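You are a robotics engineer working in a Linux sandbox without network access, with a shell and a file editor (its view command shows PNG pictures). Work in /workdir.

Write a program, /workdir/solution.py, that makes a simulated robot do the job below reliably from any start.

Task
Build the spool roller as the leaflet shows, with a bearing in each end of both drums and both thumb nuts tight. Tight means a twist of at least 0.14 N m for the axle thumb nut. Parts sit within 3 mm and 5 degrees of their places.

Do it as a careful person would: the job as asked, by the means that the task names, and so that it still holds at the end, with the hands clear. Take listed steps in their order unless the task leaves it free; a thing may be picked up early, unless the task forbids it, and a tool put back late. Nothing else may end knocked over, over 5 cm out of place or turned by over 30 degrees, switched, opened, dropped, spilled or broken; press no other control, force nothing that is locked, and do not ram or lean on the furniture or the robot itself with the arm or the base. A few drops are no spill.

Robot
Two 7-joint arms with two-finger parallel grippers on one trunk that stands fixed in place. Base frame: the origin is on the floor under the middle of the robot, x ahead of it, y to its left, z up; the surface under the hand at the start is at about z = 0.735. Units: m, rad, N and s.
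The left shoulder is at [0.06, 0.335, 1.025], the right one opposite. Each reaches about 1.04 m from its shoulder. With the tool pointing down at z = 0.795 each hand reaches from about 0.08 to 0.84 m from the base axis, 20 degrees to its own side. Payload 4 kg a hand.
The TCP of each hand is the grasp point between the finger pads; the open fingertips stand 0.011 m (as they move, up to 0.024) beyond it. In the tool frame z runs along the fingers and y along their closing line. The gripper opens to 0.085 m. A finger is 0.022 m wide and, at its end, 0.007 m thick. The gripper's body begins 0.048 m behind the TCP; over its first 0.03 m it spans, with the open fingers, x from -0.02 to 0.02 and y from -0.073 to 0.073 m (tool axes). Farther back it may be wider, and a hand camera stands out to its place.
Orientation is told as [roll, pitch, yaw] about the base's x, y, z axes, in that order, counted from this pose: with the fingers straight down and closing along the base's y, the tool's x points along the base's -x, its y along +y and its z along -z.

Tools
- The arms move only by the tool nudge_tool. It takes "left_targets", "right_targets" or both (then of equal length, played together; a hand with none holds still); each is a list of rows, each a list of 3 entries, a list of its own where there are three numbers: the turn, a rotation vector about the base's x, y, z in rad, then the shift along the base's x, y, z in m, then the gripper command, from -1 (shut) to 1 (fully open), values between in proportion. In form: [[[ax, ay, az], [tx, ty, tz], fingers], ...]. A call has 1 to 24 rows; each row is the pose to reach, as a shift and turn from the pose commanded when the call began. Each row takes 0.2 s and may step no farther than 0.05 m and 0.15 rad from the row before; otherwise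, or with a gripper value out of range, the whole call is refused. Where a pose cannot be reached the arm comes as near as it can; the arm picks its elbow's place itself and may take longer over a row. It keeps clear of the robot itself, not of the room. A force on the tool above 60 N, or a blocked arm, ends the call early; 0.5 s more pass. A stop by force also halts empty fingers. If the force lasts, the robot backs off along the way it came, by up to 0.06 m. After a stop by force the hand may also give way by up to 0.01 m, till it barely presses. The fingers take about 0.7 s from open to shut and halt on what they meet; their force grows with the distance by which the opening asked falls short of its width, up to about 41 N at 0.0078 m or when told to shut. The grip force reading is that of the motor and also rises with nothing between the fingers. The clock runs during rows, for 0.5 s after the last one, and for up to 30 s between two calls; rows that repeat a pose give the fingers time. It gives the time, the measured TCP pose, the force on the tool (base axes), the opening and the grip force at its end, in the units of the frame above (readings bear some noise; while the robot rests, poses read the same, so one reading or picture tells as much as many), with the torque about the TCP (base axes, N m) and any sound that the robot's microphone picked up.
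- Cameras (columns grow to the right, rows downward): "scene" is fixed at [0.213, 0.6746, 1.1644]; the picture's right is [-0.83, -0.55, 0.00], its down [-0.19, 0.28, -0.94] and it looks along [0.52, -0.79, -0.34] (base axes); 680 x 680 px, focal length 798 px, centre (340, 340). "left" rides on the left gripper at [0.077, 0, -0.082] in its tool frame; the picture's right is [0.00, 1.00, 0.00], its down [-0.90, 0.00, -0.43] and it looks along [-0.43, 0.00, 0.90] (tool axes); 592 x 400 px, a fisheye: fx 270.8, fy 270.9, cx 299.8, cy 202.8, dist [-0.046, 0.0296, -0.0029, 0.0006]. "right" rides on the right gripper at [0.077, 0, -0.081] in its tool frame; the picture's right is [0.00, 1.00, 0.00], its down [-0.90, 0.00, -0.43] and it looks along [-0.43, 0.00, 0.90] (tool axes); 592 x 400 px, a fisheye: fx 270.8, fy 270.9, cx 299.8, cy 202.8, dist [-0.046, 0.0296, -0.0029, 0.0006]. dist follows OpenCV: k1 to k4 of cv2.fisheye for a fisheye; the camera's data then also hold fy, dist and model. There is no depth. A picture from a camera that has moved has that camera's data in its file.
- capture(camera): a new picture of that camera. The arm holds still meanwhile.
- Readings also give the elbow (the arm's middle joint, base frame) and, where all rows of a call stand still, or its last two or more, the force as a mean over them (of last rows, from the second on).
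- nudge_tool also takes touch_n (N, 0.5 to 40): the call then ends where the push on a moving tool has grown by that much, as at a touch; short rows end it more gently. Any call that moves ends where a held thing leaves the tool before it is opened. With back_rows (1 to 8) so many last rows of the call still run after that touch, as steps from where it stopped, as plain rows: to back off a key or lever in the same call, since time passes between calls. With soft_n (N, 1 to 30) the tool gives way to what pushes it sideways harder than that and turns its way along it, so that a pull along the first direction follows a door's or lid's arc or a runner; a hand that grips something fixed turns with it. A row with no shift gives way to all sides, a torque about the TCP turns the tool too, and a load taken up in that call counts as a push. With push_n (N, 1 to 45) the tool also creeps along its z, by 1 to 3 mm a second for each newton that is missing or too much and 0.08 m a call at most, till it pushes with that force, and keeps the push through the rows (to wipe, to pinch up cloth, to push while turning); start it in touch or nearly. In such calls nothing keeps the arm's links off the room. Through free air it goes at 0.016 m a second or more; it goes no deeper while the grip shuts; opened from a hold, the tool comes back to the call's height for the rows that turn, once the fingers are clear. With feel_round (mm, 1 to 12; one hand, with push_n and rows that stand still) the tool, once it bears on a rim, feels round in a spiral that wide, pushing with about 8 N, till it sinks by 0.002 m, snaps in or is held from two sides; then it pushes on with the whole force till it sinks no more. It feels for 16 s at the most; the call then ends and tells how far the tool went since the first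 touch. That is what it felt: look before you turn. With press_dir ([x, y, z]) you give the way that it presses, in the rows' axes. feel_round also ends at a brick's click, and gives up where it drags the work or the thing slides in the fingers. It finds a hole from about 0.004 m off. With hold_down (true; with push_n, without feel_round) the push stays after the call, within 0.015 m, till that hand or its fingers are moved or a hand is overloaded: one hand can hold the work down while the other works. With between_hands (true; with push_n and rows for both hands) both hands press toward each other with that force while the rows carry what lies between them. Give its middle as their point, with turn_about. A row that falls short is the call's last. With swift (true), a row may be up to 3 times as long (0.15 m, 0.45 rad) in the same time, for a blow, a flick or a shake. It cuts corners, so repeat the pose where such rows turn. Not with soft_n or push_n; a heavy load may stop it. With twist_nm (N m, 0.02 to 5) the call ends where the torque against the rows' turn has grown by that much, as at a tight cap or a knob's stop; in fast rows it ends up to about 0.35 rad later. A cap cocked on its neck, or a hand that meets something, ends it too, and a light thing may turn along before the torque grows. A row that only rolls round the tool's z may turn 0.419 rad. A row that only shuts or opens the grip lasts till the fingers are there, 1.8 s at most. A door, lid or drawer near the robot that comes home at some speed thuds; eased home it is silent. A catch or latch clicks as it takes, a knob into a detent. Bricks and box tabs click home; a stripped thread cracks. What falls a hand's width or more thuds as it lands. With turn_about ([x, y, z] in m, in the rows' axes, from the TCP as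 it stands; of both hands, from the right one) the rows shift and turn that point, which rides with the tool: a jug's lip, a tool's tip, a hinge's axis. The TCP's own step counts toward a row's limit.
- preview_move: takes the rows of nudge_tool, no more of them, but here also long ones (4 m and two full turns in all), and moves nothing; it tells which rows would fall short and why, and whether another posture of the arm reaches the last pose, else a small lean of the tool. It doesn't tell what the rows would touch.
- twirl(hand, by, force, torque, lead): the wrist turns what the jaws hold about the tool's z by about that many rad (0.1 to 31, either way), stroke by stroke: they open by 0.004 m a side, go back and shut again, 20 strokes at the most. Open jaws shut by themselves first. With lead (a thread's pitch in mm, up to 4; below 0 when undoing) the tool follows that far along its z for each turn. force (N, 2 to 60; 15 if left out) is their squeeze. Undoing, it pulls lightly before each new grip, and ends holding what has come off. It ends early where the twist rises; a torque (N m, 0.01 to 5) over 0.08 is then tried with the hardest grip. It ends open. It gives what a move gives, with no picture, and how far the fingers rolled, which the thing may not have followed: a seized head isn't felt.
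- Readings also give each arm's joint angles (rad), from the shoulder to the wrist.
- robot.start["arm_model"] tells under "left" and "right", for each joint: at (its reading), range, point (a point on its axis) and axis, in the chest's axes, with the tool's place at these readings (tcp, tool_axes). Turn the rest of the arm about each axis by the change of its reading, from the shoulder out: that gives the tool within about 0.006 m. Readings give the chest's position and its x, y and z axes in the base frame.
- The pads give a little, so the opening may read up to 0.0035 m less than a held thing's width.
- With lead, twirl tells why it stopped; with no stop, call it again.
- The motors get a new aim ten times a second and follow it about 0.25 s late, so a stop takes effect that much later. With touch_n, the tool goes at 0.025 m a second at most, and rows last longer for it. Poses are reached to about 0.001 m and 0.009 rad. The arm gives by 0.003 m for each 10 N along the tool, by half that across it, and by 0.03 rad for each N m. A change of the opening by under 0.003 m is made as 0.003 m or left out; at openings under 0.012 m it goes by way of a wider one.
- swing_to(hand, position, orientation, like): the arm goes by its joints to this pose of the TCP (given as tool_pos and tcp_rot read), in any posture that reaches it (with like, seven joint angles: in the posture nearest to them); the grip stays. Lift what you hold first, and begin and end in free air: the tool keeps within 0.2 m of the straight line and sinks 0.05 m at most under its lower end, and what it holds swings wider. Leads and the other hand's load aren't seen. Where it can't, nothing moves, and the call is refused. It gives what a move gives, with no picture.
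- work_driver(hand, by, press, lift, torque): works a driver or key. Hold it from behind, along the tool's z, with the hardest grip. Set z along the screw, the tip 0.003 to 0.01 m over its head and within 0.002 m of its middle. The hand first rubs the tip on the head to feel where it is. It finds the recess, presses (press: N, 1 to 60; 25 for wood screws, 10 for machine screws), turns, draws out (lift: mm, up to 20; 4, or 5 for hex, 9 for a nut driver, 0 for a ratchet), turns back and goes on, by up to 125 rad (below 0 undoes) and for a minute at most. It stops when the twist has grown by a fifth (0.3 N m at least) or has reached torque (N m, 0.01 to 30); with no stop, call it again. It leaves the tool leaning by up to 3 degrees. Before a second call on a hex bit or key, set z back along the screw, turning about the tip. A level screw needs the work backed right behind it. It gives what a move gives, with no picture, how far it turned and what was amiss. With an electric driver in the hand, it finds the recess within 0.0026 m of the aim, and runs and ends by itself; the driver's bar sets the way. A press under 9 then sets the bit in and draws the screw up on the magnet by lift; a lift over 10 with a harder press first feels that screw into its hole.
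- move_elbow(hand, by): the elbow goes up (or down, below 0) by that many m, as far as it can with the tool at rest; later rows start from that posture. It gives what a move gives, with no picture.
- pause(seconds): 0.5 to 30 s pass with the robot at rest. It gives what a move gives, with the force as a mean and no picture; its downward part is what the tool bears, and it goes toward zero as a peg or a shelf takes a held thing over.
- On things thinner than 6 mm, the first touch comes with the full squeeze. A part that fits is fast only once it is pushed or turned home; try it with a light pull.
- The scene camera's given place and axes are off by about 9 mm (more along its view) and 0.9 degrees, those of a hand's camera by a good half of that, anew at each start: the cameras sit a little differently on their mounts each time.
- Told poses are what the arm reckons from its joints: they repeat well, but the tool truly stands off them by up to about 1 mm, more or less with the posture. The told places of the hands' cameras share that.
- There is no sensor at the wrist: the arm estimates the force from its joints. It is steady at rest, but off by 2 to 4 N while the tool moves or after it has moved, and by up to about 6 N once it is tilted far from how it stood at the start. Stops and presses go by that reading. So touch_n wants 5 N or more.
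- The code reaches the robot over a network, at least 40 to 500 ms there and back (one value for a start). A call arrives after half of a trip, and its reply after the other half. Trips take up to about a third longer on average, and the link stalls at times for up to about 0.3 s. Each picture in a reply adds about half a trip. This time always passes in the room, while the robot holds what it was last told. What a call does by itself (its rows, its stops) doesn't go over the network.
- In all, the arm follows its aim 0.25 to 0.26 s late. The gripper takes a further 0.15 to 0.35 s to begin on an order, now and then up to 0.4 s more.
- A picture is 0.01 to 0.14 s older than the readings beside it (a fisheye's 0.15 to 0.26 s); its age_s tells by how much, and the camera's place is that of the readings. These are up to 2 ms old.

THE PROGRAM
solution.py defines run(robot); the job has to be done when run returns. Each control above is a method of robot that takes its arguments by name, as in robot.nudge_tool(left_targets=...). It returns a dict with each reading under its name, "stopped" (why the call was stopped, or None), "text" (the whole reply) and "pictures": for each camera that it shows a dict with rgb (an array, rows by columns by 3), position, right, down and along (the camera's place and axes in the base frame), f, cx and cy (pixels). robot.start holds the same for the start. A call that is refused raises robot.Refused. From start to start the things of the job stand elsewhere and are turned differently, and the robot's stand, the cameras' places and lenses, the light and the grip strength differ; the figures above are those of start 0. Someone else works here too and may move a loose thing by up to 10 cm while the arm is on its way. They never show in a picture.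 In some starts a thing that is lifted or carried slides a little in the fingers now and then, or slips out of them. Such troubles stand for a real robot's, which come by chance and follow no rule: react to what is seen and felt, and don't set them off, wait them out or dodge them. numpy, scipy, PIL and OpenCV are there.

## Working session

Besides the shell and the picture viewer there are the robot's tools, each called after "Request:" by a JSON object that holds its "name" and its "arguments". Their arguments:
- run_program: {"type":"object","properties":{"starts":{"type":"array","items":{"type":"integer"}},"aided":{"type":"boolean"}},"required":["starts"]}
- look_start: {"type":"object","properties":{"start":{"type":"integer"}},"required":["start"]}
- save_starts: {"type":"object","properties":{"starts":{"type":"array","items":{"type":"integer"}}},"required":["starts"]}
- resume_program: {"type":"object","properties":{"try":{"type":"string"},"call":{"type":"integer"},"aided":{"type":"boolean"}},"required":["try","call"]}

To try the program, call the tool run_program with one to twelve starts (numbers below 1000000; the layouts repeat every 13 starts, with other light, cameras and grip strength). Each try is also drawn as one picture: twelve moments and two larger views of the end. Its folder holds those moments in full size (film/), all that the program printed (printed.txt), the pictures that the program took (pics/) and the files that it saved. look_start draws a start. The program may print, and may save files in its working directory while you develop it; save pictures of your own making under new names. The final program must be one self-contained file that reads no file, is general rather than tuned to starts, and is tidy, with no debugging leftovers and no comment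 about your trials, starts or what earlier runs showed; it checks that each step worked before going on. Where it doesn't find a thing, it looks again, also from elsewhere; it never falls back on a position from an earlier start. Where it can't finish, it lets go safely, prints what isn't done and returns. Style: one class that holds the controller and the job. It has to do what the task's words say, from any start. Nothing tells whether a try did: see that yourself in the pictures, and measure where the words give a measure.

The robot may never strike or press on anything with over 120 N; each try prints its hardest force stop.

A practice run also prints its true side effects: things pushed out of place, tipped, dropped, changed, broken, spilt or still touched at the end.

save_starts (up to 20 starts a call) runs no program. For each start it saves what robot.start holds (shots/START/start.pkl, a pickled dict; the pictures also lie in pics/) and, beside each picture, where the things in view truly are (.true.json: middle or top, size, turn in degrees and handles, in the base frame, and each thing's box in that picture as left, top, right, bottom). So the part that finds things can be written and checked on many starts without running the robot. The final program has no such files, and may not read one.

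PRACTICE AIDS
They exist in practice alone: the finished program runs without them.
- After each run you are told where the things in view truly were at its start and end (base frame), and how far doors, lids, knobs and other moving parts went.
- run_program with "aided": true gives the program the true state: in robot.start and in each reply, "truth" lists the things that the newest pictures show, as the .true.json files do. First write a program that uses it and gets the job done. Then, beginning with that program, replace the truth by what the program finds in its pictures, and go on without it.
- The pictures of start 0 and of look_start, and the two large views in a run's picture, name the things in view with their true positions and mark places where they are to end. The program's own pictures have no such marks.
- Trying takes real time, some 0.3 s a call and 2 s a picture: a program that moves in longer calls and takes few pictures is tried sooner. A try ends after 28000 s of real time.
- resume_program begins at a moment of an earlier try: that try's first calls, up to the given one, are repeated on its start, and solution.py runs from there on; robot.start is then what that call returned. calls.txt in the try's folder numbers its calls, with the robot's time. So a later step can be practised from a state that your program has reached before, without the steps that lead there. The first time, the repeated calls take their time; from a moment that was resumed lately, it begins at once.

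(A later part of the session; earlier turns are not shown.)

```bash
            nut.pose = frame(np.r_[nut.pose[:2, 3], max(nut.pose[2, 3] - PITCH * turned / 360, home)])
            nut.turned += turned
            if not free or self.twists(hand, unloaded)[1] > 0.2:
                return False
        return True

    def regrip_nut(self, stroke, nut, azimuth):
        hand = stroke.hand
        poses = spun(nut.pose[:3, 3], 0, np.linspace(azimuth_of(hand, self.aim[hand]), azimuth, 31))
        self.follow(hand, [poses[0] @ stroke.grip])
        if stroke.tilt == 0:
            self.follow(hand, [pose @ stroke.grip for pose in poses[2::2]], turning=0.4)
        else:
            self.follow(hand, [pose @ stroke.grip for pose in poses[2::2]])
        self.grasp(hand, HOLDS["nut"][2] * MM, "nut")

    def tighten(self, stroke, nut):
        """Tries the nut with the fingers closing across the roller, which bears the twist best; True if it is tight."""
        hand = stroke.hand
        start = max(stroke.azimuths[:-3], key=lambda a: abs(leaning(a - 12, 0)[:, 0] @ self.base.pose[:3, 0]))
        self.regrip_nut(stroke, nut, start)
        unloaded, felt = self.reading, []
        for pose in spun(nut.pose[:3, 3], 0, start - np.arange(4, 25, 4)):
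            self.follow(hand, [pose @ stroke.grip])
            felt.append(np.mean(self.twists(hand, unloaded)))
        nut.turned += 24
        return sorted(felt)[-2] > 0.2

    def fit_nut(self, seat):
        stroke = self.plan_stroke(seat)
        hand, azimuths = stroke.hand, stroke.azimuths

        def on_tip():
            return self.seat_poses(seat, azimuths[:1], (AXLE_TIP + 7) * MM - seat.place[2])

        if seat.part is None:
            for part in self.parts:
                if not self.examine(part, part.pose):
                    self.forget(part)
                    raise RuntimeError("a nut is no longer where it was")
            self.fetch(seat, on_tip(), {stroke.tilt: 0}, [hand])
            self.steady(seat, stroke)
            self.lower_onto_axle(hand, seat, on_tip)
            nut, self.held[hand] = seat.part, None
            nut.turned = 0
            nut.pose = frame(np.r_[nut.pose[:2, 3], on_tip()[0][2, 3]])
            free = self.turn_nut(hand, nut, nut.grip, azimuths)
        else:
            nut, free = seat.part, True
            nut.turned = 0
            self.steady(seat, stroke)
            self.opening[hand] = 0.036
            pose = spun(nut.pose[:3, 3], 0, azimuths[:1])[0] @ stroke.grip
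            self.travel(hand, raised(pose, self.body(hand)))
            self.approach(hand, pose, "nut")
        while not seat.tight and nut.turned < 2400:
            self.set_fingers(hand, 0.036)
            if self.measure(self.base, [self.look(hand)]):
                nut.pose[:2, 3] = apply(self.base.pose, seat.place)[:2]
            if free:
                self.regrip_nut(stroke, nut, azimuths[0])
                free = self.turn_nut(hand, nut, stroke.grip, azimuths)
            else:
                seat.tight, free = self.tighten(stroke, nut), True
        self.set_fingers(hand, 0.036)
        self.rise(hand)
        self.stop_steadying()

    # ------------------------------------------------------------ the job

    def make_safe(self):
        """Leaves both hands empty and above the parts."""
        for hand in sorted(HANDS, key=lambda hand: hand == self.steadying):
            if hand == self.steadying:
                self.stop_steadying()
                continue
            if self.held[hand] is None and self.opening[hand] == 0:
                self.release(hand)
            self.rise(hand)
        for hand, part in self.held.items():
            if part is not None:
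                self.set_down(hand, 90 * round(tilt_of(part.pose) / 90))

    def complete(self, seat):
        for _ in range(8):
            try:
                self.make_safe()
                self.take_stock()
                (self.fit_nut if seat.kind == "nut" else self.fit_plain_part)(seat)
                self.check_seat(seat)
            except (RuntimeError, self.robot.Refused) as trouble:
                print(f"{seat.name}: {trouble}")
            if seat.done:
                return print(f"{seat.name}: in place")
        raise RuntimeError(f"gave up on the {seat.name}")

    def build(self):
        try:
            self.survey()
            for seat in self.seats:
                self.complete(seat)
        except (RuntimeError, self.robot.Refused) as trouble:
            print(trouble)
        try:
            self.make_safe()
            for hand in HANDS:
                self.park(hand)
        except (RuntimeError, self.robot.Refused) as trouble:
            print(trouble)
        missing = [seat.name for seat in self.seats if not seat.done]
        print("Not done: " + ", ".join(missing) if missing else "The spool roller is built.")


def run(robot):
    RollerBuilder(robot).build()
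E
sed -i 's/^from itertools import product$/from itertools import groupby, product/' src/a_geometry.py
cat > src/z_dev.py <<'E'


# ==== DEV ONLY ====
import pickle, sys, time, traceback, os
np.set_printoptions(suppress=True, precision=4, linewidth=220)
_LOG = open("dev.log", "w", buffering=1)
_SHOTS = []
_print = print
def _log(*a): _print(*a, file=_LOG)
def print(*a): _print(*a); _log("PRINT", *a)
def _ptxt(hand, T):
    az = azimuth_of(hand, T); d = turn(np.radians(az) * UP)[:, 0]
    return "%s az %.0f tilt %.0f" % (np.round(T[:3, 3], 4), az, np.degrees(np.arctan2(T[:3, 2] @ d, -T[2, 2])))
class Dev(RollerBuilder):
    truth = None
    def follow(self, hand, poses, turning=0.14, **stops):
        goal = poses[-1] if poses else self.aim[hand]
        try:
            return RollerBuilder.follow(self, hand, poses, turning, **stops)
        finally:
            r = self.reading; e = twist_between(goal, self.tool(hand))
            _log("  %6.1f %-9s %s %s err %s %.3f w %.1f f %.0f F %s Tz %.2f %s %s" % (r["time"], sys._getframe(1).f_code.co_name[:9], hand[0], _ptxt(hand, self.tool(hand)), np.round(e[:3] * 1e3, 1), np.linalg.norm(e[3:]), self.width(hand) * 1e3, r[hand + "_finger_force"], r[hand + "_force"], r[hand + "_torque"][2],
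                 (r["stopped"] or "")[:110], {k: v for k, v in r.items() if not k.startswith(("left", "right", "chest")) and k not in ("text", "time", "stopped", "truth", "pictures", "arm_model")} or ""))
    def look(self, hand):
        self.note(self.robot.pause(seconds=0.5))
        self.aim[hand] = self.tool(hand)
        r = self.robot.capture(camera=hand); self.truth = r.get("truth")
        v = self.view_of(r["pictures"][hand], self.tool(hand) @ self.mount[hand])
        _SHOTS.append(dict(view=v, hand=hand, truth=self.truth, things=[copy_of(t) for t in self.things()], board=self.board.pose, tool=self.tool(hand), mount=self.mount[hand]))
        _log("  look #%d %s (%s) elbow %s q %s" % (len(_SHOTS) - 1, hand, sys._getframe(1).f_code.co_name, self.reading[hand + "_elbow"], self.reading[hand + "_joint angles"]))
        return v
    def vs_truth(self, thing):
        names = {"bearing": "drum bearing", "drum": "roller drum", "nut": "axle thumb nut"}
        c = [t for t in self.truth or [] if t["name"] == names.get(thing.kind, thing.kind)]
        if not c or thing.pose is None: return ""
        p = apply(thing.pose, (0, -0.004 * (thing.colour == ORANGE), 0.0445 * (thing.kind == "axle cheek")))
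        t = min(c, key=lambda t: np.linalg.norm(p - t["centre"]))
        return "TRUE err %s tilt %s yaw %s" % (np.round((p - t["centre"]) * 1e3, 1), t["tilt"], t["yaw"])
    def show(self, tag, thing, before=None):
        if thing.pose is None: return _log("    ", tag, thing.kind, None)
        d = "" if before is None else "moved %s %s" % (np.round(twist_between(before, thing.pose)[:3] * 1e3, 1), np.round(np.degrees(twist_between(before, thing.pose)[3:]), 1))
        _log("    %s %s match %.2f at %s lean %.1f yaw %.1f %s %s" % (tag, thing.kind, thing.match, np.round(thing.pose[:3, 3], 4), tilt_of(thing.pose), heading(thing.pose[:3, 0]), d, self.vs_truth(thing)))
    def measure(self, thing, views, *a):
        before = thing.pose; ok = RollerBuilder.measure(self, thing, views, *a); self.show("measure" if ok else "MISSED", thing, before)
        _SHOTS[-1]["things"] = [copy_of(t) for t in self.things()]
        return ok
    def adopt(self, thing, found):
        RollerBuilder.adopt(self, thing, found); thing.match = found.match; self.show("adopt", thing)
    def check_seat(self, seat):
        part = seat.part
        try: RollerBuilder.check_seat(self, seat)
        finally:
            if self.base.pose is not None: self.show("seat %s" % seat.done, part, self.base.pose @ frame(seat.place))
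    def plan_move(self, parts, goals, tilts, hands=HANDS):
        t = time.process_time(); m = RollerBuilder.plan_move(self, parts, goals, tilts, hands)
        _log("    plan %.1fs" % (time.process_time() - t), m and ("%s %s cost %.2f %s point %s" % (m.part.kind, m.hand, m.cost, _ptxt(m.hand, m.pick), np.round(apply(np.linalg.inv(m.grip), np.multiply(m.hold[0], MM)) * 1e3, 1))))
        return m
    def plan_stroke(self, seat):
        s = RollerBuilder.plan_stroke(self, seat); _log("    stroke", s.hand, s.tilt, round(s.azimuths[0]), round(s.azimuths[-1])); return s
    def twists(self, hand, unloaded):
        t = RollerBuilder.twists(self, hand, unloaded); _log("    twists %.2f %.2f" % t); return t
    def complete(self, seat):
        _log("==", seat.name)
        if seat.name == STOP_AT: raise RuntimeError("dev stop")
        RollerBuilder.complete(self, seat)
STOP_AT = None
def run(robot):
    b = Dev(robot)
    try: b.build()
    except Exception:
        _log(traceback.format_exc()); _print(traceback.format_exc()[-700:])
    finally:
        _log("END", b.reading["time"], "cpu", time.process_time())
        for s in _SHOTS: s["view"].picture = {k: v for k, v in s["view"].picture.items()}
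        pickle.dump(_SHOTS, open("shots.pkl", "wb"))
E
cat > build.sh <<'E'
#!/bin/bash
cd /workdir; cat src/[a-y]_*.py > core.py; cat core.py src/z_dev.py > solution.py
[ -n "$1" ] && echo "$1" >> solution.py
python -c "import ast;ast.parse(open('solution.py').read())"
E
./build.sh; python -c "
from core import *
import time
print(len(hand_balls(0.04)))
"; df -h /workdir | tail -1; du -sh runs
```

```text
165
/dev/vda        252G  1.8G   80G   3% /
330M	runs
```

```bash
cd /workdir && cat build.sh && wc -l src/*.py && cat src/a_geometry.py
```

```text
#!/bin/bash
cd /workdir; cat src/[a-y]_*.py > core.py; cat core.py src/z_dev.py > solution.py
[ -n "$1" ] && echo "$1" >> solution.py
python -c "import ast;ast.parse(open('solution.py').read())"
  295 src/a_geometry.py
  203 src/b_vision.py
  178 src/c_finding.py
  147 src/d_planning.py
  624 src/e_builder.py
   75 src/z_dev.py
 1522 total
"""Builds the spool roller: two bearings, two drums, two more bearings, the loose cheek, two thumb nuts.

Parts are found by colour and measured by fitting their outlines to the pictures.  Every move is
checked against solid models of the hands and of the things on the table.
"""
from functools import lru_cache
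from itertools import groupby, product
from types import SimpleNamespace

import cv2
import numpy as np
from scipy.linalg import block_diag
from scipy.spatial.transform import Rotation

cv2.setNumThreads(1)

MM = 0.001
UP = np.array([0.0, 0.0, 1.0])
TABLE = 0.735
BOARD = TABLE + 11 * MM
HANDS = ("left", "right")
OTHER = {"left": "right", "right": "left"}
SIDE = {"left": 1.0, "right": -1.0}


# ---------------------------------------------------------------- poses (4 x 4 matrices)

def unit(v):
    return v / (np.linalg.norm(v, axis=-1, keepdims=True) + 1e-12)


def turn(vector):
    return Rotation.from_rotvec(vector).as_matrix()


def turn_vector(matrix):
    return Rotation.from_matrix(matrix).as_rotvec()


def frame(position=(0, 0, 0), rotation=np.eye(3)):
    pose = np.eye(4)
    pose[:3, :3], pose[:3, 3] = rotation, position
    return pose


def apply(pose, points):
    return np.asarray(points) @ pose[:3, :3].T + pose[:3, 3]


def shifted(pose, shift):
    return frame(pose[:3, 3] + shift, pose[:3, :3])


def nudged(pose, twist):
    """The pose shifted and turned about its own origin, both in base axes."""
    return frame(pose[:3, 3] + twist[:3], turn(twist[3:]) @ pose[:3, :3])


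def twist_between(start, end):
    return np.r_[end[:3, 3] - start[:3, 3], turn_vector(end[:3, :3] @ start[:3, :3].T)]


def heading(vector):
    return np.degrees(np.arctan2(vector[1], vector[0]))


def wrapped(degrees):
    return (degrees + 180.0) % 360.0 - 180.0


def leaning(azimuth, tilt):
    """The rotation whose z leans by tilt from straight up toward azimuth (degrees)."""
    return turn(np.radians(azimuth) * UP) @ turn([0, np.radians(tilt), 0])


def pointing(azimuth, tilt):
    """Tool axes with the fingers tilted from straight down toward azimuth, the camera ahead."""
    return leaning(azimuth, -tilt) @ np.diag([1.0, -1.0, -1.0])


def tilt_of(pose):
    return np.degrees(np.arccos(np.clip(pose[2, 2], -1, 1)))


# ---------------------------------------------------------------- solids
# One row a solid: centre, half sizes, round or not, colour, axes.

PLAIN, ORANGE, BLUE, RED, BRASS, BLACK, STEEL, GREY, HOLE, EYE = range(10)
NO_SOLIDS = np.zeros((0, 17))


def block(centre, half, colour=PLAIN, rotation=np.eye(3)):
    return np.r_[np.array(centre) * MM, np.array(half) * MM, 0, colour, rotation.ravel()][None]


def rod(radius, low, high, colour=PLAIN, x=0.0):
    solid = block((x, 0, (low + high) / 2), (radius, radius, (high - low) / 2), colour)
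    solid[0, 6] = 1
    return solid


def placed(solids, pose):
    solids = solids.copy()
    solids[:, :3] = apply(pose, solids[:, :3])
    solids[:, 8:] = (pose[:3, :3] @ solids[:, 8:].reshape(-1, 3, 3)).reshape(-1, 9)
    return solids


def in_solid_axes(vectors, solids):
    axes = solids[:, 8:].reshape(-1, 3, 3).transpose(1, 0, 2).reshape(3, -1)
    return (vectors @ axes).reshape(len(vectors), len(solids), 3)


def local_points(points, solids):
    return in_solid_axes(points, solids) - np.einsum("mi,mij->mj", solids[:, :3], solids[:, 8:].reshape(-1, 3, 3))


def distances(points, solids):
    """Signed distance of each point from each solid."""
    local = local_points(points, solids)
    beyond = np.abs(local) - solids[:, 3:6]
    rods = solids[:, 6] > 0
    beyond[:, rods, 0] = np.hypot(local[:, rods, 0], local[:, rods, 1]) - solids[rods, 3]
    beyond[:, rods, 1] = -1
    return np.linalg.norm(np.maximum(beyond, 0), axis=2) + np.minimum(beyond.max(2), 0)


def ray_depths(origin, rays, solids):
    """How far each ray runs to each solid; infinite where it misses."""
    start, way = local_points(origin[None], solids), in_solid_axes(rays, solids) + 1e-12
    middle, spread = -start / way, solids[:, 3:6] / np.abs(way)
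    rods = solids[:, 6] > 0
    s, w = start[:, rods, :2], way[:, rods, :2]
    square = (w * w).sum(2)
    nearest = -(s * w).sum(2) / square
    inside = nearest ** 2 - ((s * s).sum(2) - solids[rods, 3] ** 2) / square
    middle[:, rods, 0], spread[:, rods, 0] = nearest, np.sign(inside) * np.sqrt(np.abs(inside))
    enter, leave = (middle - spread).max(2), (middle + spread).min(2)
    return np.where((enter < leave) & (enter > 0), enter, np.inf)


def as_balls(solids):
    """Balls (centre, radius) that fill the solids."""
    balls = []
    for solid in solids:
        half = solid[3:6]
        radius = max(half.min(), half.max() / 12)
        room = np.maximum(half - radius, 0)
        steps = [np.linspace(-r, r, int(np.ceil(1.8 * r / radius)) + 1) for r in room]
        centres = np.array(list(product(*steps)))
        if solid[6]:
            centres[:, :2] *= np.minimum(1, room[0] / (np.hypot(*centres[:, :2].T) + 1e-9))[:, None]
        balls.append(np.c_[centres @ solid[8:].reshape(3, 3).T + solid[:3], np.full(len(centres), radius)])
    return np.vstack(balls)


def fingertip(opening):
    """How far the fingertips stand beyond the TCP."""
    return np.interp(opening, [0.025, 0.045, 0.06, 0.085], [0.024, 0.022, 0.019, 0.011])


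def hand_solids(opening):
    """Fingers, gripper, camera and last arm link, in the tool frame."""
    gap, tip = opening / MM / 2, fingertip(opening) / MM
    solids = [block((0, 0, -66), (20, max(60, gap + 31), 18)), rod(42, -150, -72), rod(47, -360, -140),
              block((84, 0, -97), (17, 17, 17)), block((55, 0, -112), (25, 12, 12)),
              block((-45, 0, -115), (12, 20, 22)), block((55, 0, -165), (25, 45, 20))]
    for side in (-1, 1):
        solids += [block((0, side * (gap + 3.75), tip - 19), (11, 3.75, 19)),
                   block((0, side * (gap + 9), tip - 30), (11, 6, 11)),
                   block((0, side * (gap + 16), tip - 53), (19, 17, 15))]
    return np.vstack(solids)


# ---------------------------------------------------------------- outlines
# One row a point of an edge: place, tangent, outward direction, the normals of the two faces that
# meet there, colour, and how squarely the first face has to be seen.

def edge_rows(points, tangents, outward, first, second, colour, squareness=0.0):
    columns = [np.broadcast_to(c, points.shape) for c in (points * MM, tangents, outward, first, second)]
    return np.c_[np.hstack(columns), np.full(len(points), colour), np.full(len(points), squareness)]


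def circle(radius, count, x=0.0):
    angle = np.linspace(0, 2 * np.pi, 2 * count + 1)[1::2]
    normals = np.c_[np.cos(angle), np.sin(angle), 0 * angle]
    return radius * normals + [x, 0, 0], normals


def polygon(corners, step):
    """Points and outward normals along a counterclockwise line."""
    points, normals = [], []
    for a, b in zip(corners, corners[1:]):
        way = np.r_[np.subtract(b, a), 0]
        count = max(1, round(np.linalg.norm(way) / step))
        points += [np.r_[a, 0] + way * (k + 0.5) / count for k in range(count)]
        normals += [np.cross(unit(way), UP)] * count
    return np.array(points), np.array(normals)


def rims(line, low, high, colour):
    """The lower and upper edge of a wall that stands on the line."""
    points, normals = line
    return np.vstack([edge_rows(points + z * UP, np.cross(UP, normals), normals + cap, cap, normals, colour)
                      for z, cap in ((low, -UP), (high, UP))])


def flanks(radius, low, high, count, colour, x=0.0):
    """Lines along a cylinder, of which a camera sees the two at its sides."""
    points, normals = circle(radius, 36, x)
    half = turn(UP * np.pi / 36)
    return np.vstack([edge_rows(points + z * UP, UP, normals, normals @ half, normals @ half.T, colour)
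                      for z in np.linspace(low, high, count + 2)[1:-1]])


def marking(line, z, facing, colour, inward=False, squareness=0.3):
    """The border of a patch of colour on a flat face."""
    points, normals = line
    return edge_rows(points + z * UP, np.cross(UP, normals), -normals if inward else normals, facing * UP,
                     0 * UP, colour, squareness)


def placed_edges(edges, pose):
    edges = edges.copy()
    edges[:, :15] = (edges[:, :15].reshape(-1, 3) @ pose[:3, :3].T).reshape(-1, 15)
    edges[:, :3] += pose[:3, 3]
    return edges


# ---------------------------------------------------------------- the kit (mm, about each part's middle)

AXLE_X = 50.0
AXLE_TIP = 92.5


def model(solids, edges, colour, radius, height, stand=0.0):
    """Stand is the height of the peg or supports on which the kit holds the part."""
    return SimpleNamespace(solids=np.vstack(solids), edges=np.vstack(edges), colour=colour, radius=radius * MM,
                           height=height * MM, stand=stand * MM)


def cheek_model(with_axles):
    lobe = [(AXLE_X + 15 * np.cos(a), 15 * np.sin(a)) for a in np.radians(np.linspace(15, 142, 13))]
    half = [(0, -13), (28, -13), (36, -23), (72.6, -23), (72.9, -18.5), (66, -2)] + lobe + [(36, 8.7), (0, 9.3)]
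    corners = half + [(-x, y) for x, y in half[-2::-1]]
    solids, edges = [block((0, -2, 0), (50, 10.5, 3.5), ORANGE)], [rims(polygon(corners, 3), -3.5, 3.5, ORANGE)]
    for x in (-AXLE_X, AXLE_X):
        solids += [rod(14.6, -3.5, 3.5, ORANGE, x), block((1.02 * x, -11, 0), (14.5, 11.5, 3.5), ORANGE),
                   block((1.3 * x, -19, 0), (6, 3.5, 3.5), ORANGE)]
        if with_axles:
            solids.append(rod(4, 3.5, AXLE_TIP, STEEL, x))
            edges.append(flanks(4, 20, 88, 10, STEEL, x))
        else:
            points, normals = circle(4.3, 20, x)
            edges.append(rims((points, -normals), -3.5, 3.5, EYE))
    return model(solids, edges, ORANGE, 20, 7, 0 if with_axles else 9)


def bearing_model():
    edges = [marking(circle(radius, 28), 3.5 * end, end, RED, inward)
             for end in (-1, 1) for radius, inward in ((9.3, False), (6.1, True))]
    return model([rod(11, -3.5, 3.5)], edges, RED, 11, 7, 7)


def drum_model():
    solids = [rod(15, -37, 37, BLUE), rod(18, -37, -34, BLUE), rod(18, 34, 37, BLUE)]
    edges = [rims(circle(18, 40), -37, -34, BLUE), rims(circle(18, 40), 34, 37, BLUE), flanks(15, -34, 34, 14, BLUE)]
    return model(solids, edges, BLUE, 18, 74)


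def nut_model():
    edges = [rims(circle(12.2, 32), -2.5, 7, BLACK), flanks(12.2, -2.5, 7, 3, BLACK),
             marking(circle(4, 16), 7, 1, HOLE), marking(circle(4, 10), -7, -1, HOLE, squareness=0.6),
             rims(circle(7.5, 24), -7, -2.5, BRASS), flanks(7.5, -7, -2.5, 2, BRASS)]
    return model([rod(12.2, -2.5, 7, BLACK), rod(7.5, -7, -2.5, BRASS)], edges, BLACK, 12.2, 14)


def board_model():
    line = polygon([(-300, -150), (300, -150), (300, 150), (-300, 150), (-300, -150)], 15)
    return model([block((0, 0, -5.5), (300, 150, 5.5))], [marking(line, 0, 1, GREY, squareness=0.1)], GREY, 0, 11)


MODELS = {"axle cheek": cheek_model(True), "loose cheek": cheek_model(False), "drum": drum_model(),
          "bearing": bearing_model(), "nut": nut_model(), "board": board_model()}
STANDS = {"bearing": np.vstack([rod(4, -3.5, 0.5), rod(8, -10.5, -3.5)]),
          "loose cheek": np.vstack([block((x, -2, -8), (5, 14, 4.5)) for x in (-27, 27)])}
LEAFLET = block((0, 240, 115), (225, 25, 150), PLAIN, turn([np.radians(-25), 0, 0]))
TABLE_TOP = block((700, 0, TABLE / MM - 50), (900, 1200, 50))

# The leaflet's steps: the part, its places along the axle cheek, and the height of its middle above the cheek's.
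STEPS = (("lower bearing", "bearing", (-AXLE_X, AXLE_X), 7.0),
         ("drum", "drum", (-AXLE_X, AXLE_X), 41.5),
         ("upper bearing", "bearing", (-AXLE_X, AXLE_X), 76.0),
         ("loose cheek", "loose cheek", (0.0,), 83.0),
         ("thumb nut", "nut", (-AXLE_X, AXLE_X), 94.0))
```

```bash
cd /workdir && cat src/d_planning.py && cat src/z_dev.py
```

```text
# ---------------------------------------------------------------- reach, room and grips

SHOULDER = {hand: np.array([0.06, 0.335 * SIDE[hand], 1.025]) for hand in HANDS}
UPPER_ARM, FOREARM, WRIST = 0.421, 0.314, 0.3095
CARRY_HEIGHT = BOARD + 114 * MM
AZIMUTHS = range(0, 360, 15)
PITCH = 1.25 * MM

# The line along which the pads touch a part (its middle and half its length), the part's width there,
# and how far beyond the TCP that line is best held, all in mm.
HOLDS = {"bearing": ((0, 0, 0), 3, 22, 19), "loose cheek": ((0, -1.85, 0), 3.2, 22.3, 19),
         "nut": ((0, 0, 2.25), 4.5, 24.4, 19), "drum": ((0, 0, 35.5), 1.5, 36, 10), "lying drum": ((0, 0, 0), 9, 30, 14)}

# Tilts of the hand and what each costs: the best ones let its camera see both the part and the axle.
FITTING_TILTS = {"bearing": {37: 0, 25: 0.5, 15: 0.8, 0: 1}, "drum": {20: 0, 10: 0.5, 30: 0.7, 0: 1},
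                 "loose cheek": {45: 0, 30: 0.5, 15: 1, 0: 1.3}}
TURNING_TILTS = {tilt: (tilt / 60) ** 2 for tilt in range(-40, 61, 10)}


def azimuth_of(hand, pose):
    """Where the hand's camera side faces, counted so that the wrist can turn from any value to any other."""
    middle = -25 * SIDE[hand]
    return middle + wrapped(heading(pose[:3, 1]) + 90 - middle)


def arm_joints(hand, pose):
    """The elbow, when it is as high as it can be, and the wrist."""
    wrist = pose[:3, 3] - WRIST * pose[:3, 2]
    span, way = np.linalg.norm(wrist - SHOULDER[hand]), unit(wrist - SHOULDER[hand])
    along = (span ** 2 + UPPER_ARM ** 2 - FOREARM ** 2) / (2 * span)
    return SHOULDER[hand] + along * way + max(UPPER_ARM ** 2 - along ** 2, 0) ** 0.5 * unit(UP - way * way[2]), wrist


def strain(hand, pose):
    """How awkward the pose is for the arm; infinite if it is out of reach."""
    elbow, wrist = arm_joints(hand, pose)
    span = np.linalg.norm(wrist - SHOULDER[hand])
    swing = azimuth_of(hand, pose) - heading(wrist - SHOULDER[hand])
    if not 0.35 < span < 0.727 or abs(swing) > 156 or unit(wrist - elbow) @ pose[:3, 2] < -0.35:
        return np.inf
    stretch, crossing = max(span - 0.66, 0.45 - span, 0), max(0.05 - SIDE[hand] * wrist[1], 0)
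    return (swing / 90) ** 2 + (stretch / 0.05) ** 2 + (crossing / 0.1) ** 2


@lru_cache(maxsize=None)
def hand_balls(opening):
    """The hand as balls in the tool frame, with the corners of its fingertips."""
    corners = product((-11 * MM, 11 * MM), np.outer((-1, 1), (opening / 2, opening / 2 + 7.5 * MM)).ravel())
    return np.vstack([as_balls(hand_solids(opening))] + [(x, y, fingertip(opening), 0) for x, y in corners])


def gaps(hand, pose, balls, solids):
    """How near the balls that ride with the tool, and the arm, come to each solid."""
    elbow, wrist = arm_joints(hand, pose)
    arm = np.c_[np.vstack([np.linspace(SHOULDER[hand], elbow, 7), np.linspace(elbow, wrist, 6)]), np.full(13, 0.055)]
    balls = np.vstack([np.c_[apply(pose, balls[:, :3]), balls[:, 3]], arm])
    return (distances(balls[:, :3], solids) - balls[:, 3:]).min(0)


def raised(pose, balls, way=UP):
    """The pose drawn back until everything that rides with the tool is above the tallest part."""
    lowest = (apply(pose, balls[:, :3])[:, 2] - balls[:, 3]).min()
    return shifted(pose, way * max(CARRY_HEIGHT - lowest, 0) / way[2])


def sweep(hand, start, end):
    """Small steps from start to end that turn the way round which the wrist can."""
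    swing = np.radians(azimuth_of(hand, end) - azimuth_of(hand, start)) * np.r_[0, 0, 0, UP]
    twist = twist_between(start, nudged(end, -swing))
    count = 1 + int(max(np.linalg.norm(twist[:3]) / 0.04, np.linalg.norm(np.abs(twist[3:]) + np.abs(swing[3:])) / 0.135))
    return [nudged(nudged(start, twist * share), swing * share) for share in np.linspace(0, 1, count + 1)[1:]]


def route(hand, start, end, balls, solids):
    """The lowest way from start to end that is in reach and keeps clear."""
    least = min(12 * MM, *(gaps(hand, pose, balls, solids).min() - 2 * MM for pose in (start, end)))
    level = min(raised(pose, balls)[2, 3] for pose in (start, end))
    for height in level + np.array([0, 0.015, 0.035, 0.07, 0.12, 0.18, 0.25]):
        corners = [raised(shifted(pose, max(height - pose[2, 3], 0) * UP), balls) for pose in (start, end)]
        legs = [sweep(hand, a, b) for a, b in zip([start] + corners, corners + [end]) if not np.allclose(a, b)]
        poses = sum(legs, [])
        if all(np.linalg.norm(arm_joints(hand, pose)[1] - SHOULDER[hand]) < 0.731
               and gaps(hand, pose, balls, solids).min() > least for pose in poses):
            return poses
    raise RuntimeError(f"the {hand} hand finds no clear way")


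def cheapest(hand, poses, balls, solids, dislike=None, load=(), straight=False):
    """The cost of the best of the poses, and that pose.  The first two solids are the table and the board.

    The hand comes from above, or straight along its fingers, and has to reach that far with its load.
    """
    best, costs = (np.inf, None), [strain(hand, pose) + (dislike(pose) if dislike else 0) for pose in poses]
    for index in np.argsort(costs):
        pose, cost = poses[index], costs[index]
        if cost >= best[0]:
            break
        above = raised(pose, np.vstack([balls, *load]), -pose[:3, 2] if straight else UP)
        if np.isfinite(strain(hand, above)):
            way = twist_between(pose, above)
            room = np.min([gaps(hand, nudged(pose, way * share), balls, solids) for share in (0, 0.15, 0.5, 1)], 0)
            cost += 2 * (np.clip(1 - room[2:] / (12 * MM), 0, 1) ** 2).sum()
            if room.min() > 0.5 * MM and cost < best[0]:
                best = cost, pose
    return best


def hold_of(part):
    return HOLDS["lying drum" if part.kind == "drum" and not is_level(part.pose) else part.kind]


def design_grip(hold, rotation, rests):
    """The cost and the pose, in the part's frame, of the fullest grip with these tool axes.

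    The fingertips stay off the floor at each rest: a pose of the part and the floor's height there.
    """
    middle, half, width, depth = (np.multiply(value, MM) for value in hold)
    tip = fingertip(width)
    spots = np.array(list(product(np.arange(-8, 8.1, 0.5), [0], np.arange(6, 27, 0.5)))) * MM
    line = spots[:, None] + np.linspace(-half, half, 21)[:, None] * rotation[2]
    bare = 1 - ((np.abs(line[..., 0]) < 10.5 * MM) & (line[..., 2] < tip - 0.3 * MM)).mean(1)
    cost = (3 * bare) ** 2 + ((spots - depth * UP) ** 2).sum(1) / (12 * MM) ** 2
    for pose, floor in rests:
        corners = np.array([(-11 * MM, 0, tip), (11 * MM, 0, tip)]) - spots[:, None]
        cost[apply(pose, middle)[2] + (corners @ (pose[2, :3] @ rotation)).min(1) < floor + 1.2 * MM] = np.inf
    cost[bare > 0.65] = np.inf
    return cost.min(), frame(middle - rotation @ spots[cost.argmin()], rotation)


def spun(position, lean=0, azimuths=AZIMUTHS):
    return [frame(position, leaning(azimuth, lean)) for azimuth in azimuths]


def same_poses(part):
    """The poses that a part's roundness makes equal to its own, each with its y level."""
    if part.colour == ORANGE:
        return [part.pose]
    axis = part.pose[:3, 2] * (-1 if part.kind != "nut" and part.pose[2, 2] < 0 else 1)
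    if is_level(part.pose):
        return spun(part.pose[:3, 3], 0 if axis[2] > 0 else 180)
    return spun(part.pose[:3, 3], np.degrees(np.arccos(axis[2])), [heading(axis)])


def right_way_up(part):
    return is_level(part.pose) and (part.kind != "nut" or part.pose[2, 2] > 0)


# ==== DEV ONLY ====
import pickle, sys, time, traceback, os
np.set_printoptions(suppress=True, precision=4, linewidth=220)
_LOG = open("dev.log", "w", buffering=1)
_SHOTS = []
_print = print
def _log(*a): _print(*a, file=_LOG)
def print(*a): _print(*a); _log("PRINT", *a)
def _ptxt(hand, T):
    az = azimuth_of(hand, T); d = turn(np.radians(az) * UP)[:, 0]
    return "%s az %.0f tilt %.0f" % (np.round(T[:3, 3], 4), az, np.degrees(np.arctan2(T[:3, 2] @ d, -T[2, 2])))
class Dev(RollerBuilder):
    truth = None
    def follow(self, hand, poses, turning=0.14, **stops):
        goal = poses[-1] if poses else self.aim[hand]
        try:
            return RollerBuilder.follow(self, hand, poses, turning, **stops)
        finally:
            r = self.reading; e = twist_between(goal, self.tool(hand))
            _log("  %6.1f %-9s %s %s err %s %.3f w %.1f f %.0f F %s Tz %.2f %s %s" % (r["time"], sys._getframe(1).f_code.co_name[:9], hand[0], _ptxt(hand, self.tool(hand)), np.round(e[:3] * 1e3, 1), np.linalg.norm(e[3:]), self.width(hand) * 1e3, r[hand + "_finger_force"], r[hand + "_force"], r[hand + "_torque"][2],
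                 (r["stopped"] or "")[:110], {k: v for k, v in r.items() if not k.startswith(("left", "right", "chest")) and k not in ("text", "time", "stopped", "truth", "pictures", "arm_model")} or ""))
    def look(self, hand):
        self.note(self.robot.pause(seconds=0.5))
        self.aim[hand] = self.tool(hand)
        r = self.robot.capture(camera=hand); self.truth = r.get("truth")
        v = self.view_of(r["pictures"][hand], self.tool(hand) @ self.mount[hand])
        _SHOTS.append(dict(view=v, hand=hand, truth=self.truth, things=[copy_of(t) for t in self.things()], board=self.board.pose, tool=self.tool(hand), mount=self.mount[hand]))
        _log("  look #%d %s (%s) elbow %s q %s" % (len(_SHOTS) - 1, hand, sys._getframe(1).f_code.co_name, self.reading[hand + "_elbow"], self.reading[hand + "_joint angles"]))
        return v
    def vs_truth(self, thing):
        names = {"bearing": "drum bearing", "drum": "roller drum", "nut": "axle thumb nut"}
        c = [t for t in self.truth or [] if t["name"] == names.get(thing.kind, thing.kind)]
        if not c or thing.pose is None: return ""
        p = apply(thing.pose, (0, -0.004 * (thing.colour == ORANGE), 0.0445 * (thing.kind == "axle cheek")))
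        t = min(c, key=lambda t: np.linalg.norm(p - t["centre"]))
        return "TRUE err %s tilt %s yaw %s" % (np.round((p - t["centre"]) * 1e3, 1), t["tilt"], t["yaw"])
    def show(self, tag, thing, before=None):
        if thing.pose is None: return _log("    ", tag, thing.kind, None)
        d = "" if before is None else "moved %s %s" % (np.round(twist_between(before, thing.pose)[:3] * 1e3, 1), np.round(np.degrees(twist_between(before, thing.pose)[3:]), 1))
        _log("    %s %s match %.2f at %s lean %.1f yaw %.1f %s %s" % (tag, thing.kind, thing.match, np.round(thing.pose[:3, 3], 4), tilt_of(thing.pose), heading(thing.pose[:3, 0]), d, self.vs_truth(thing)))
    def measure(self, thing, views, *a):
        before = thing.pose; ok = RollerBuilder.measure(self, thing, views, *a); self.show("measure" if ok else "MISSED", thing, before)
        _SHOTS[-1]["things"] = [copy_of(t) for t in self.things()]
        return ok
    def adopt(self, thing, found):
        RollerBuilder.adopt(self, thing, found); thing.match = found.match; self.show("adopt", thing)
    def check_seat(self, seat):
        part = seat.part
        try: RollerBuilder.check_seat(self, seat)
        finally:
            if self.base.pose is not None: self.show("seat %s" % seat.done, part, self.base.pose @ frame(seat.place))
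    def plan_move(self, parts, goals, tilts, hands=HANDS):
        t = time.process_time(); m = RollerBuilder.plan_move(self, parts, goals, tilts, hands)
        _log("    plan %.1fs" % (time.process_time() - t), m and ("%s %s cost %.2f %s point %s" % (m.part.kind, m.hand, m.cost, _ptxt(m.hand, m.pick), np.round(apply(np.linalg.inv(m.grip), np.multiply(m.hold[0], MM)) * 1e3, 1))))
        return m
    def plan_stroke(self, seat):
        s = RollerBuilder.plan_stroke(self, seat); _log("    stroke", s.hand, s.tilt, round(s.azimuths[0]), round(s.azimuths[-1])); return s
    def twists(self, hand, unloaded):
        t = RollerBuilder.twists(self, hand, unloaded); _log("    twists %.2f %.2f" % t); return t
    def complete(self, seat):
        _log("==", seat.name)
        if seat.name == STOP_AT: raise RuntimeError("dev stop")
        RollerBuilder.complete(self, seat)
STOP_AT = None
def run(robot):
    b = Dev(robot)
    try: b.build()
    except Exception:
        _log(traceback.format_exc()); _print(traceback.format_exc()[-700:])
    finally:
        _log("END", b.reading["time"], "cpu", time.process_time())
        for s in _SHOTS: s["view"].picture = {k: v for k, v in s["view"].picture.items()}
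        pickle.dump(_SHOTS, open("shots.pkl", "wb"))
```

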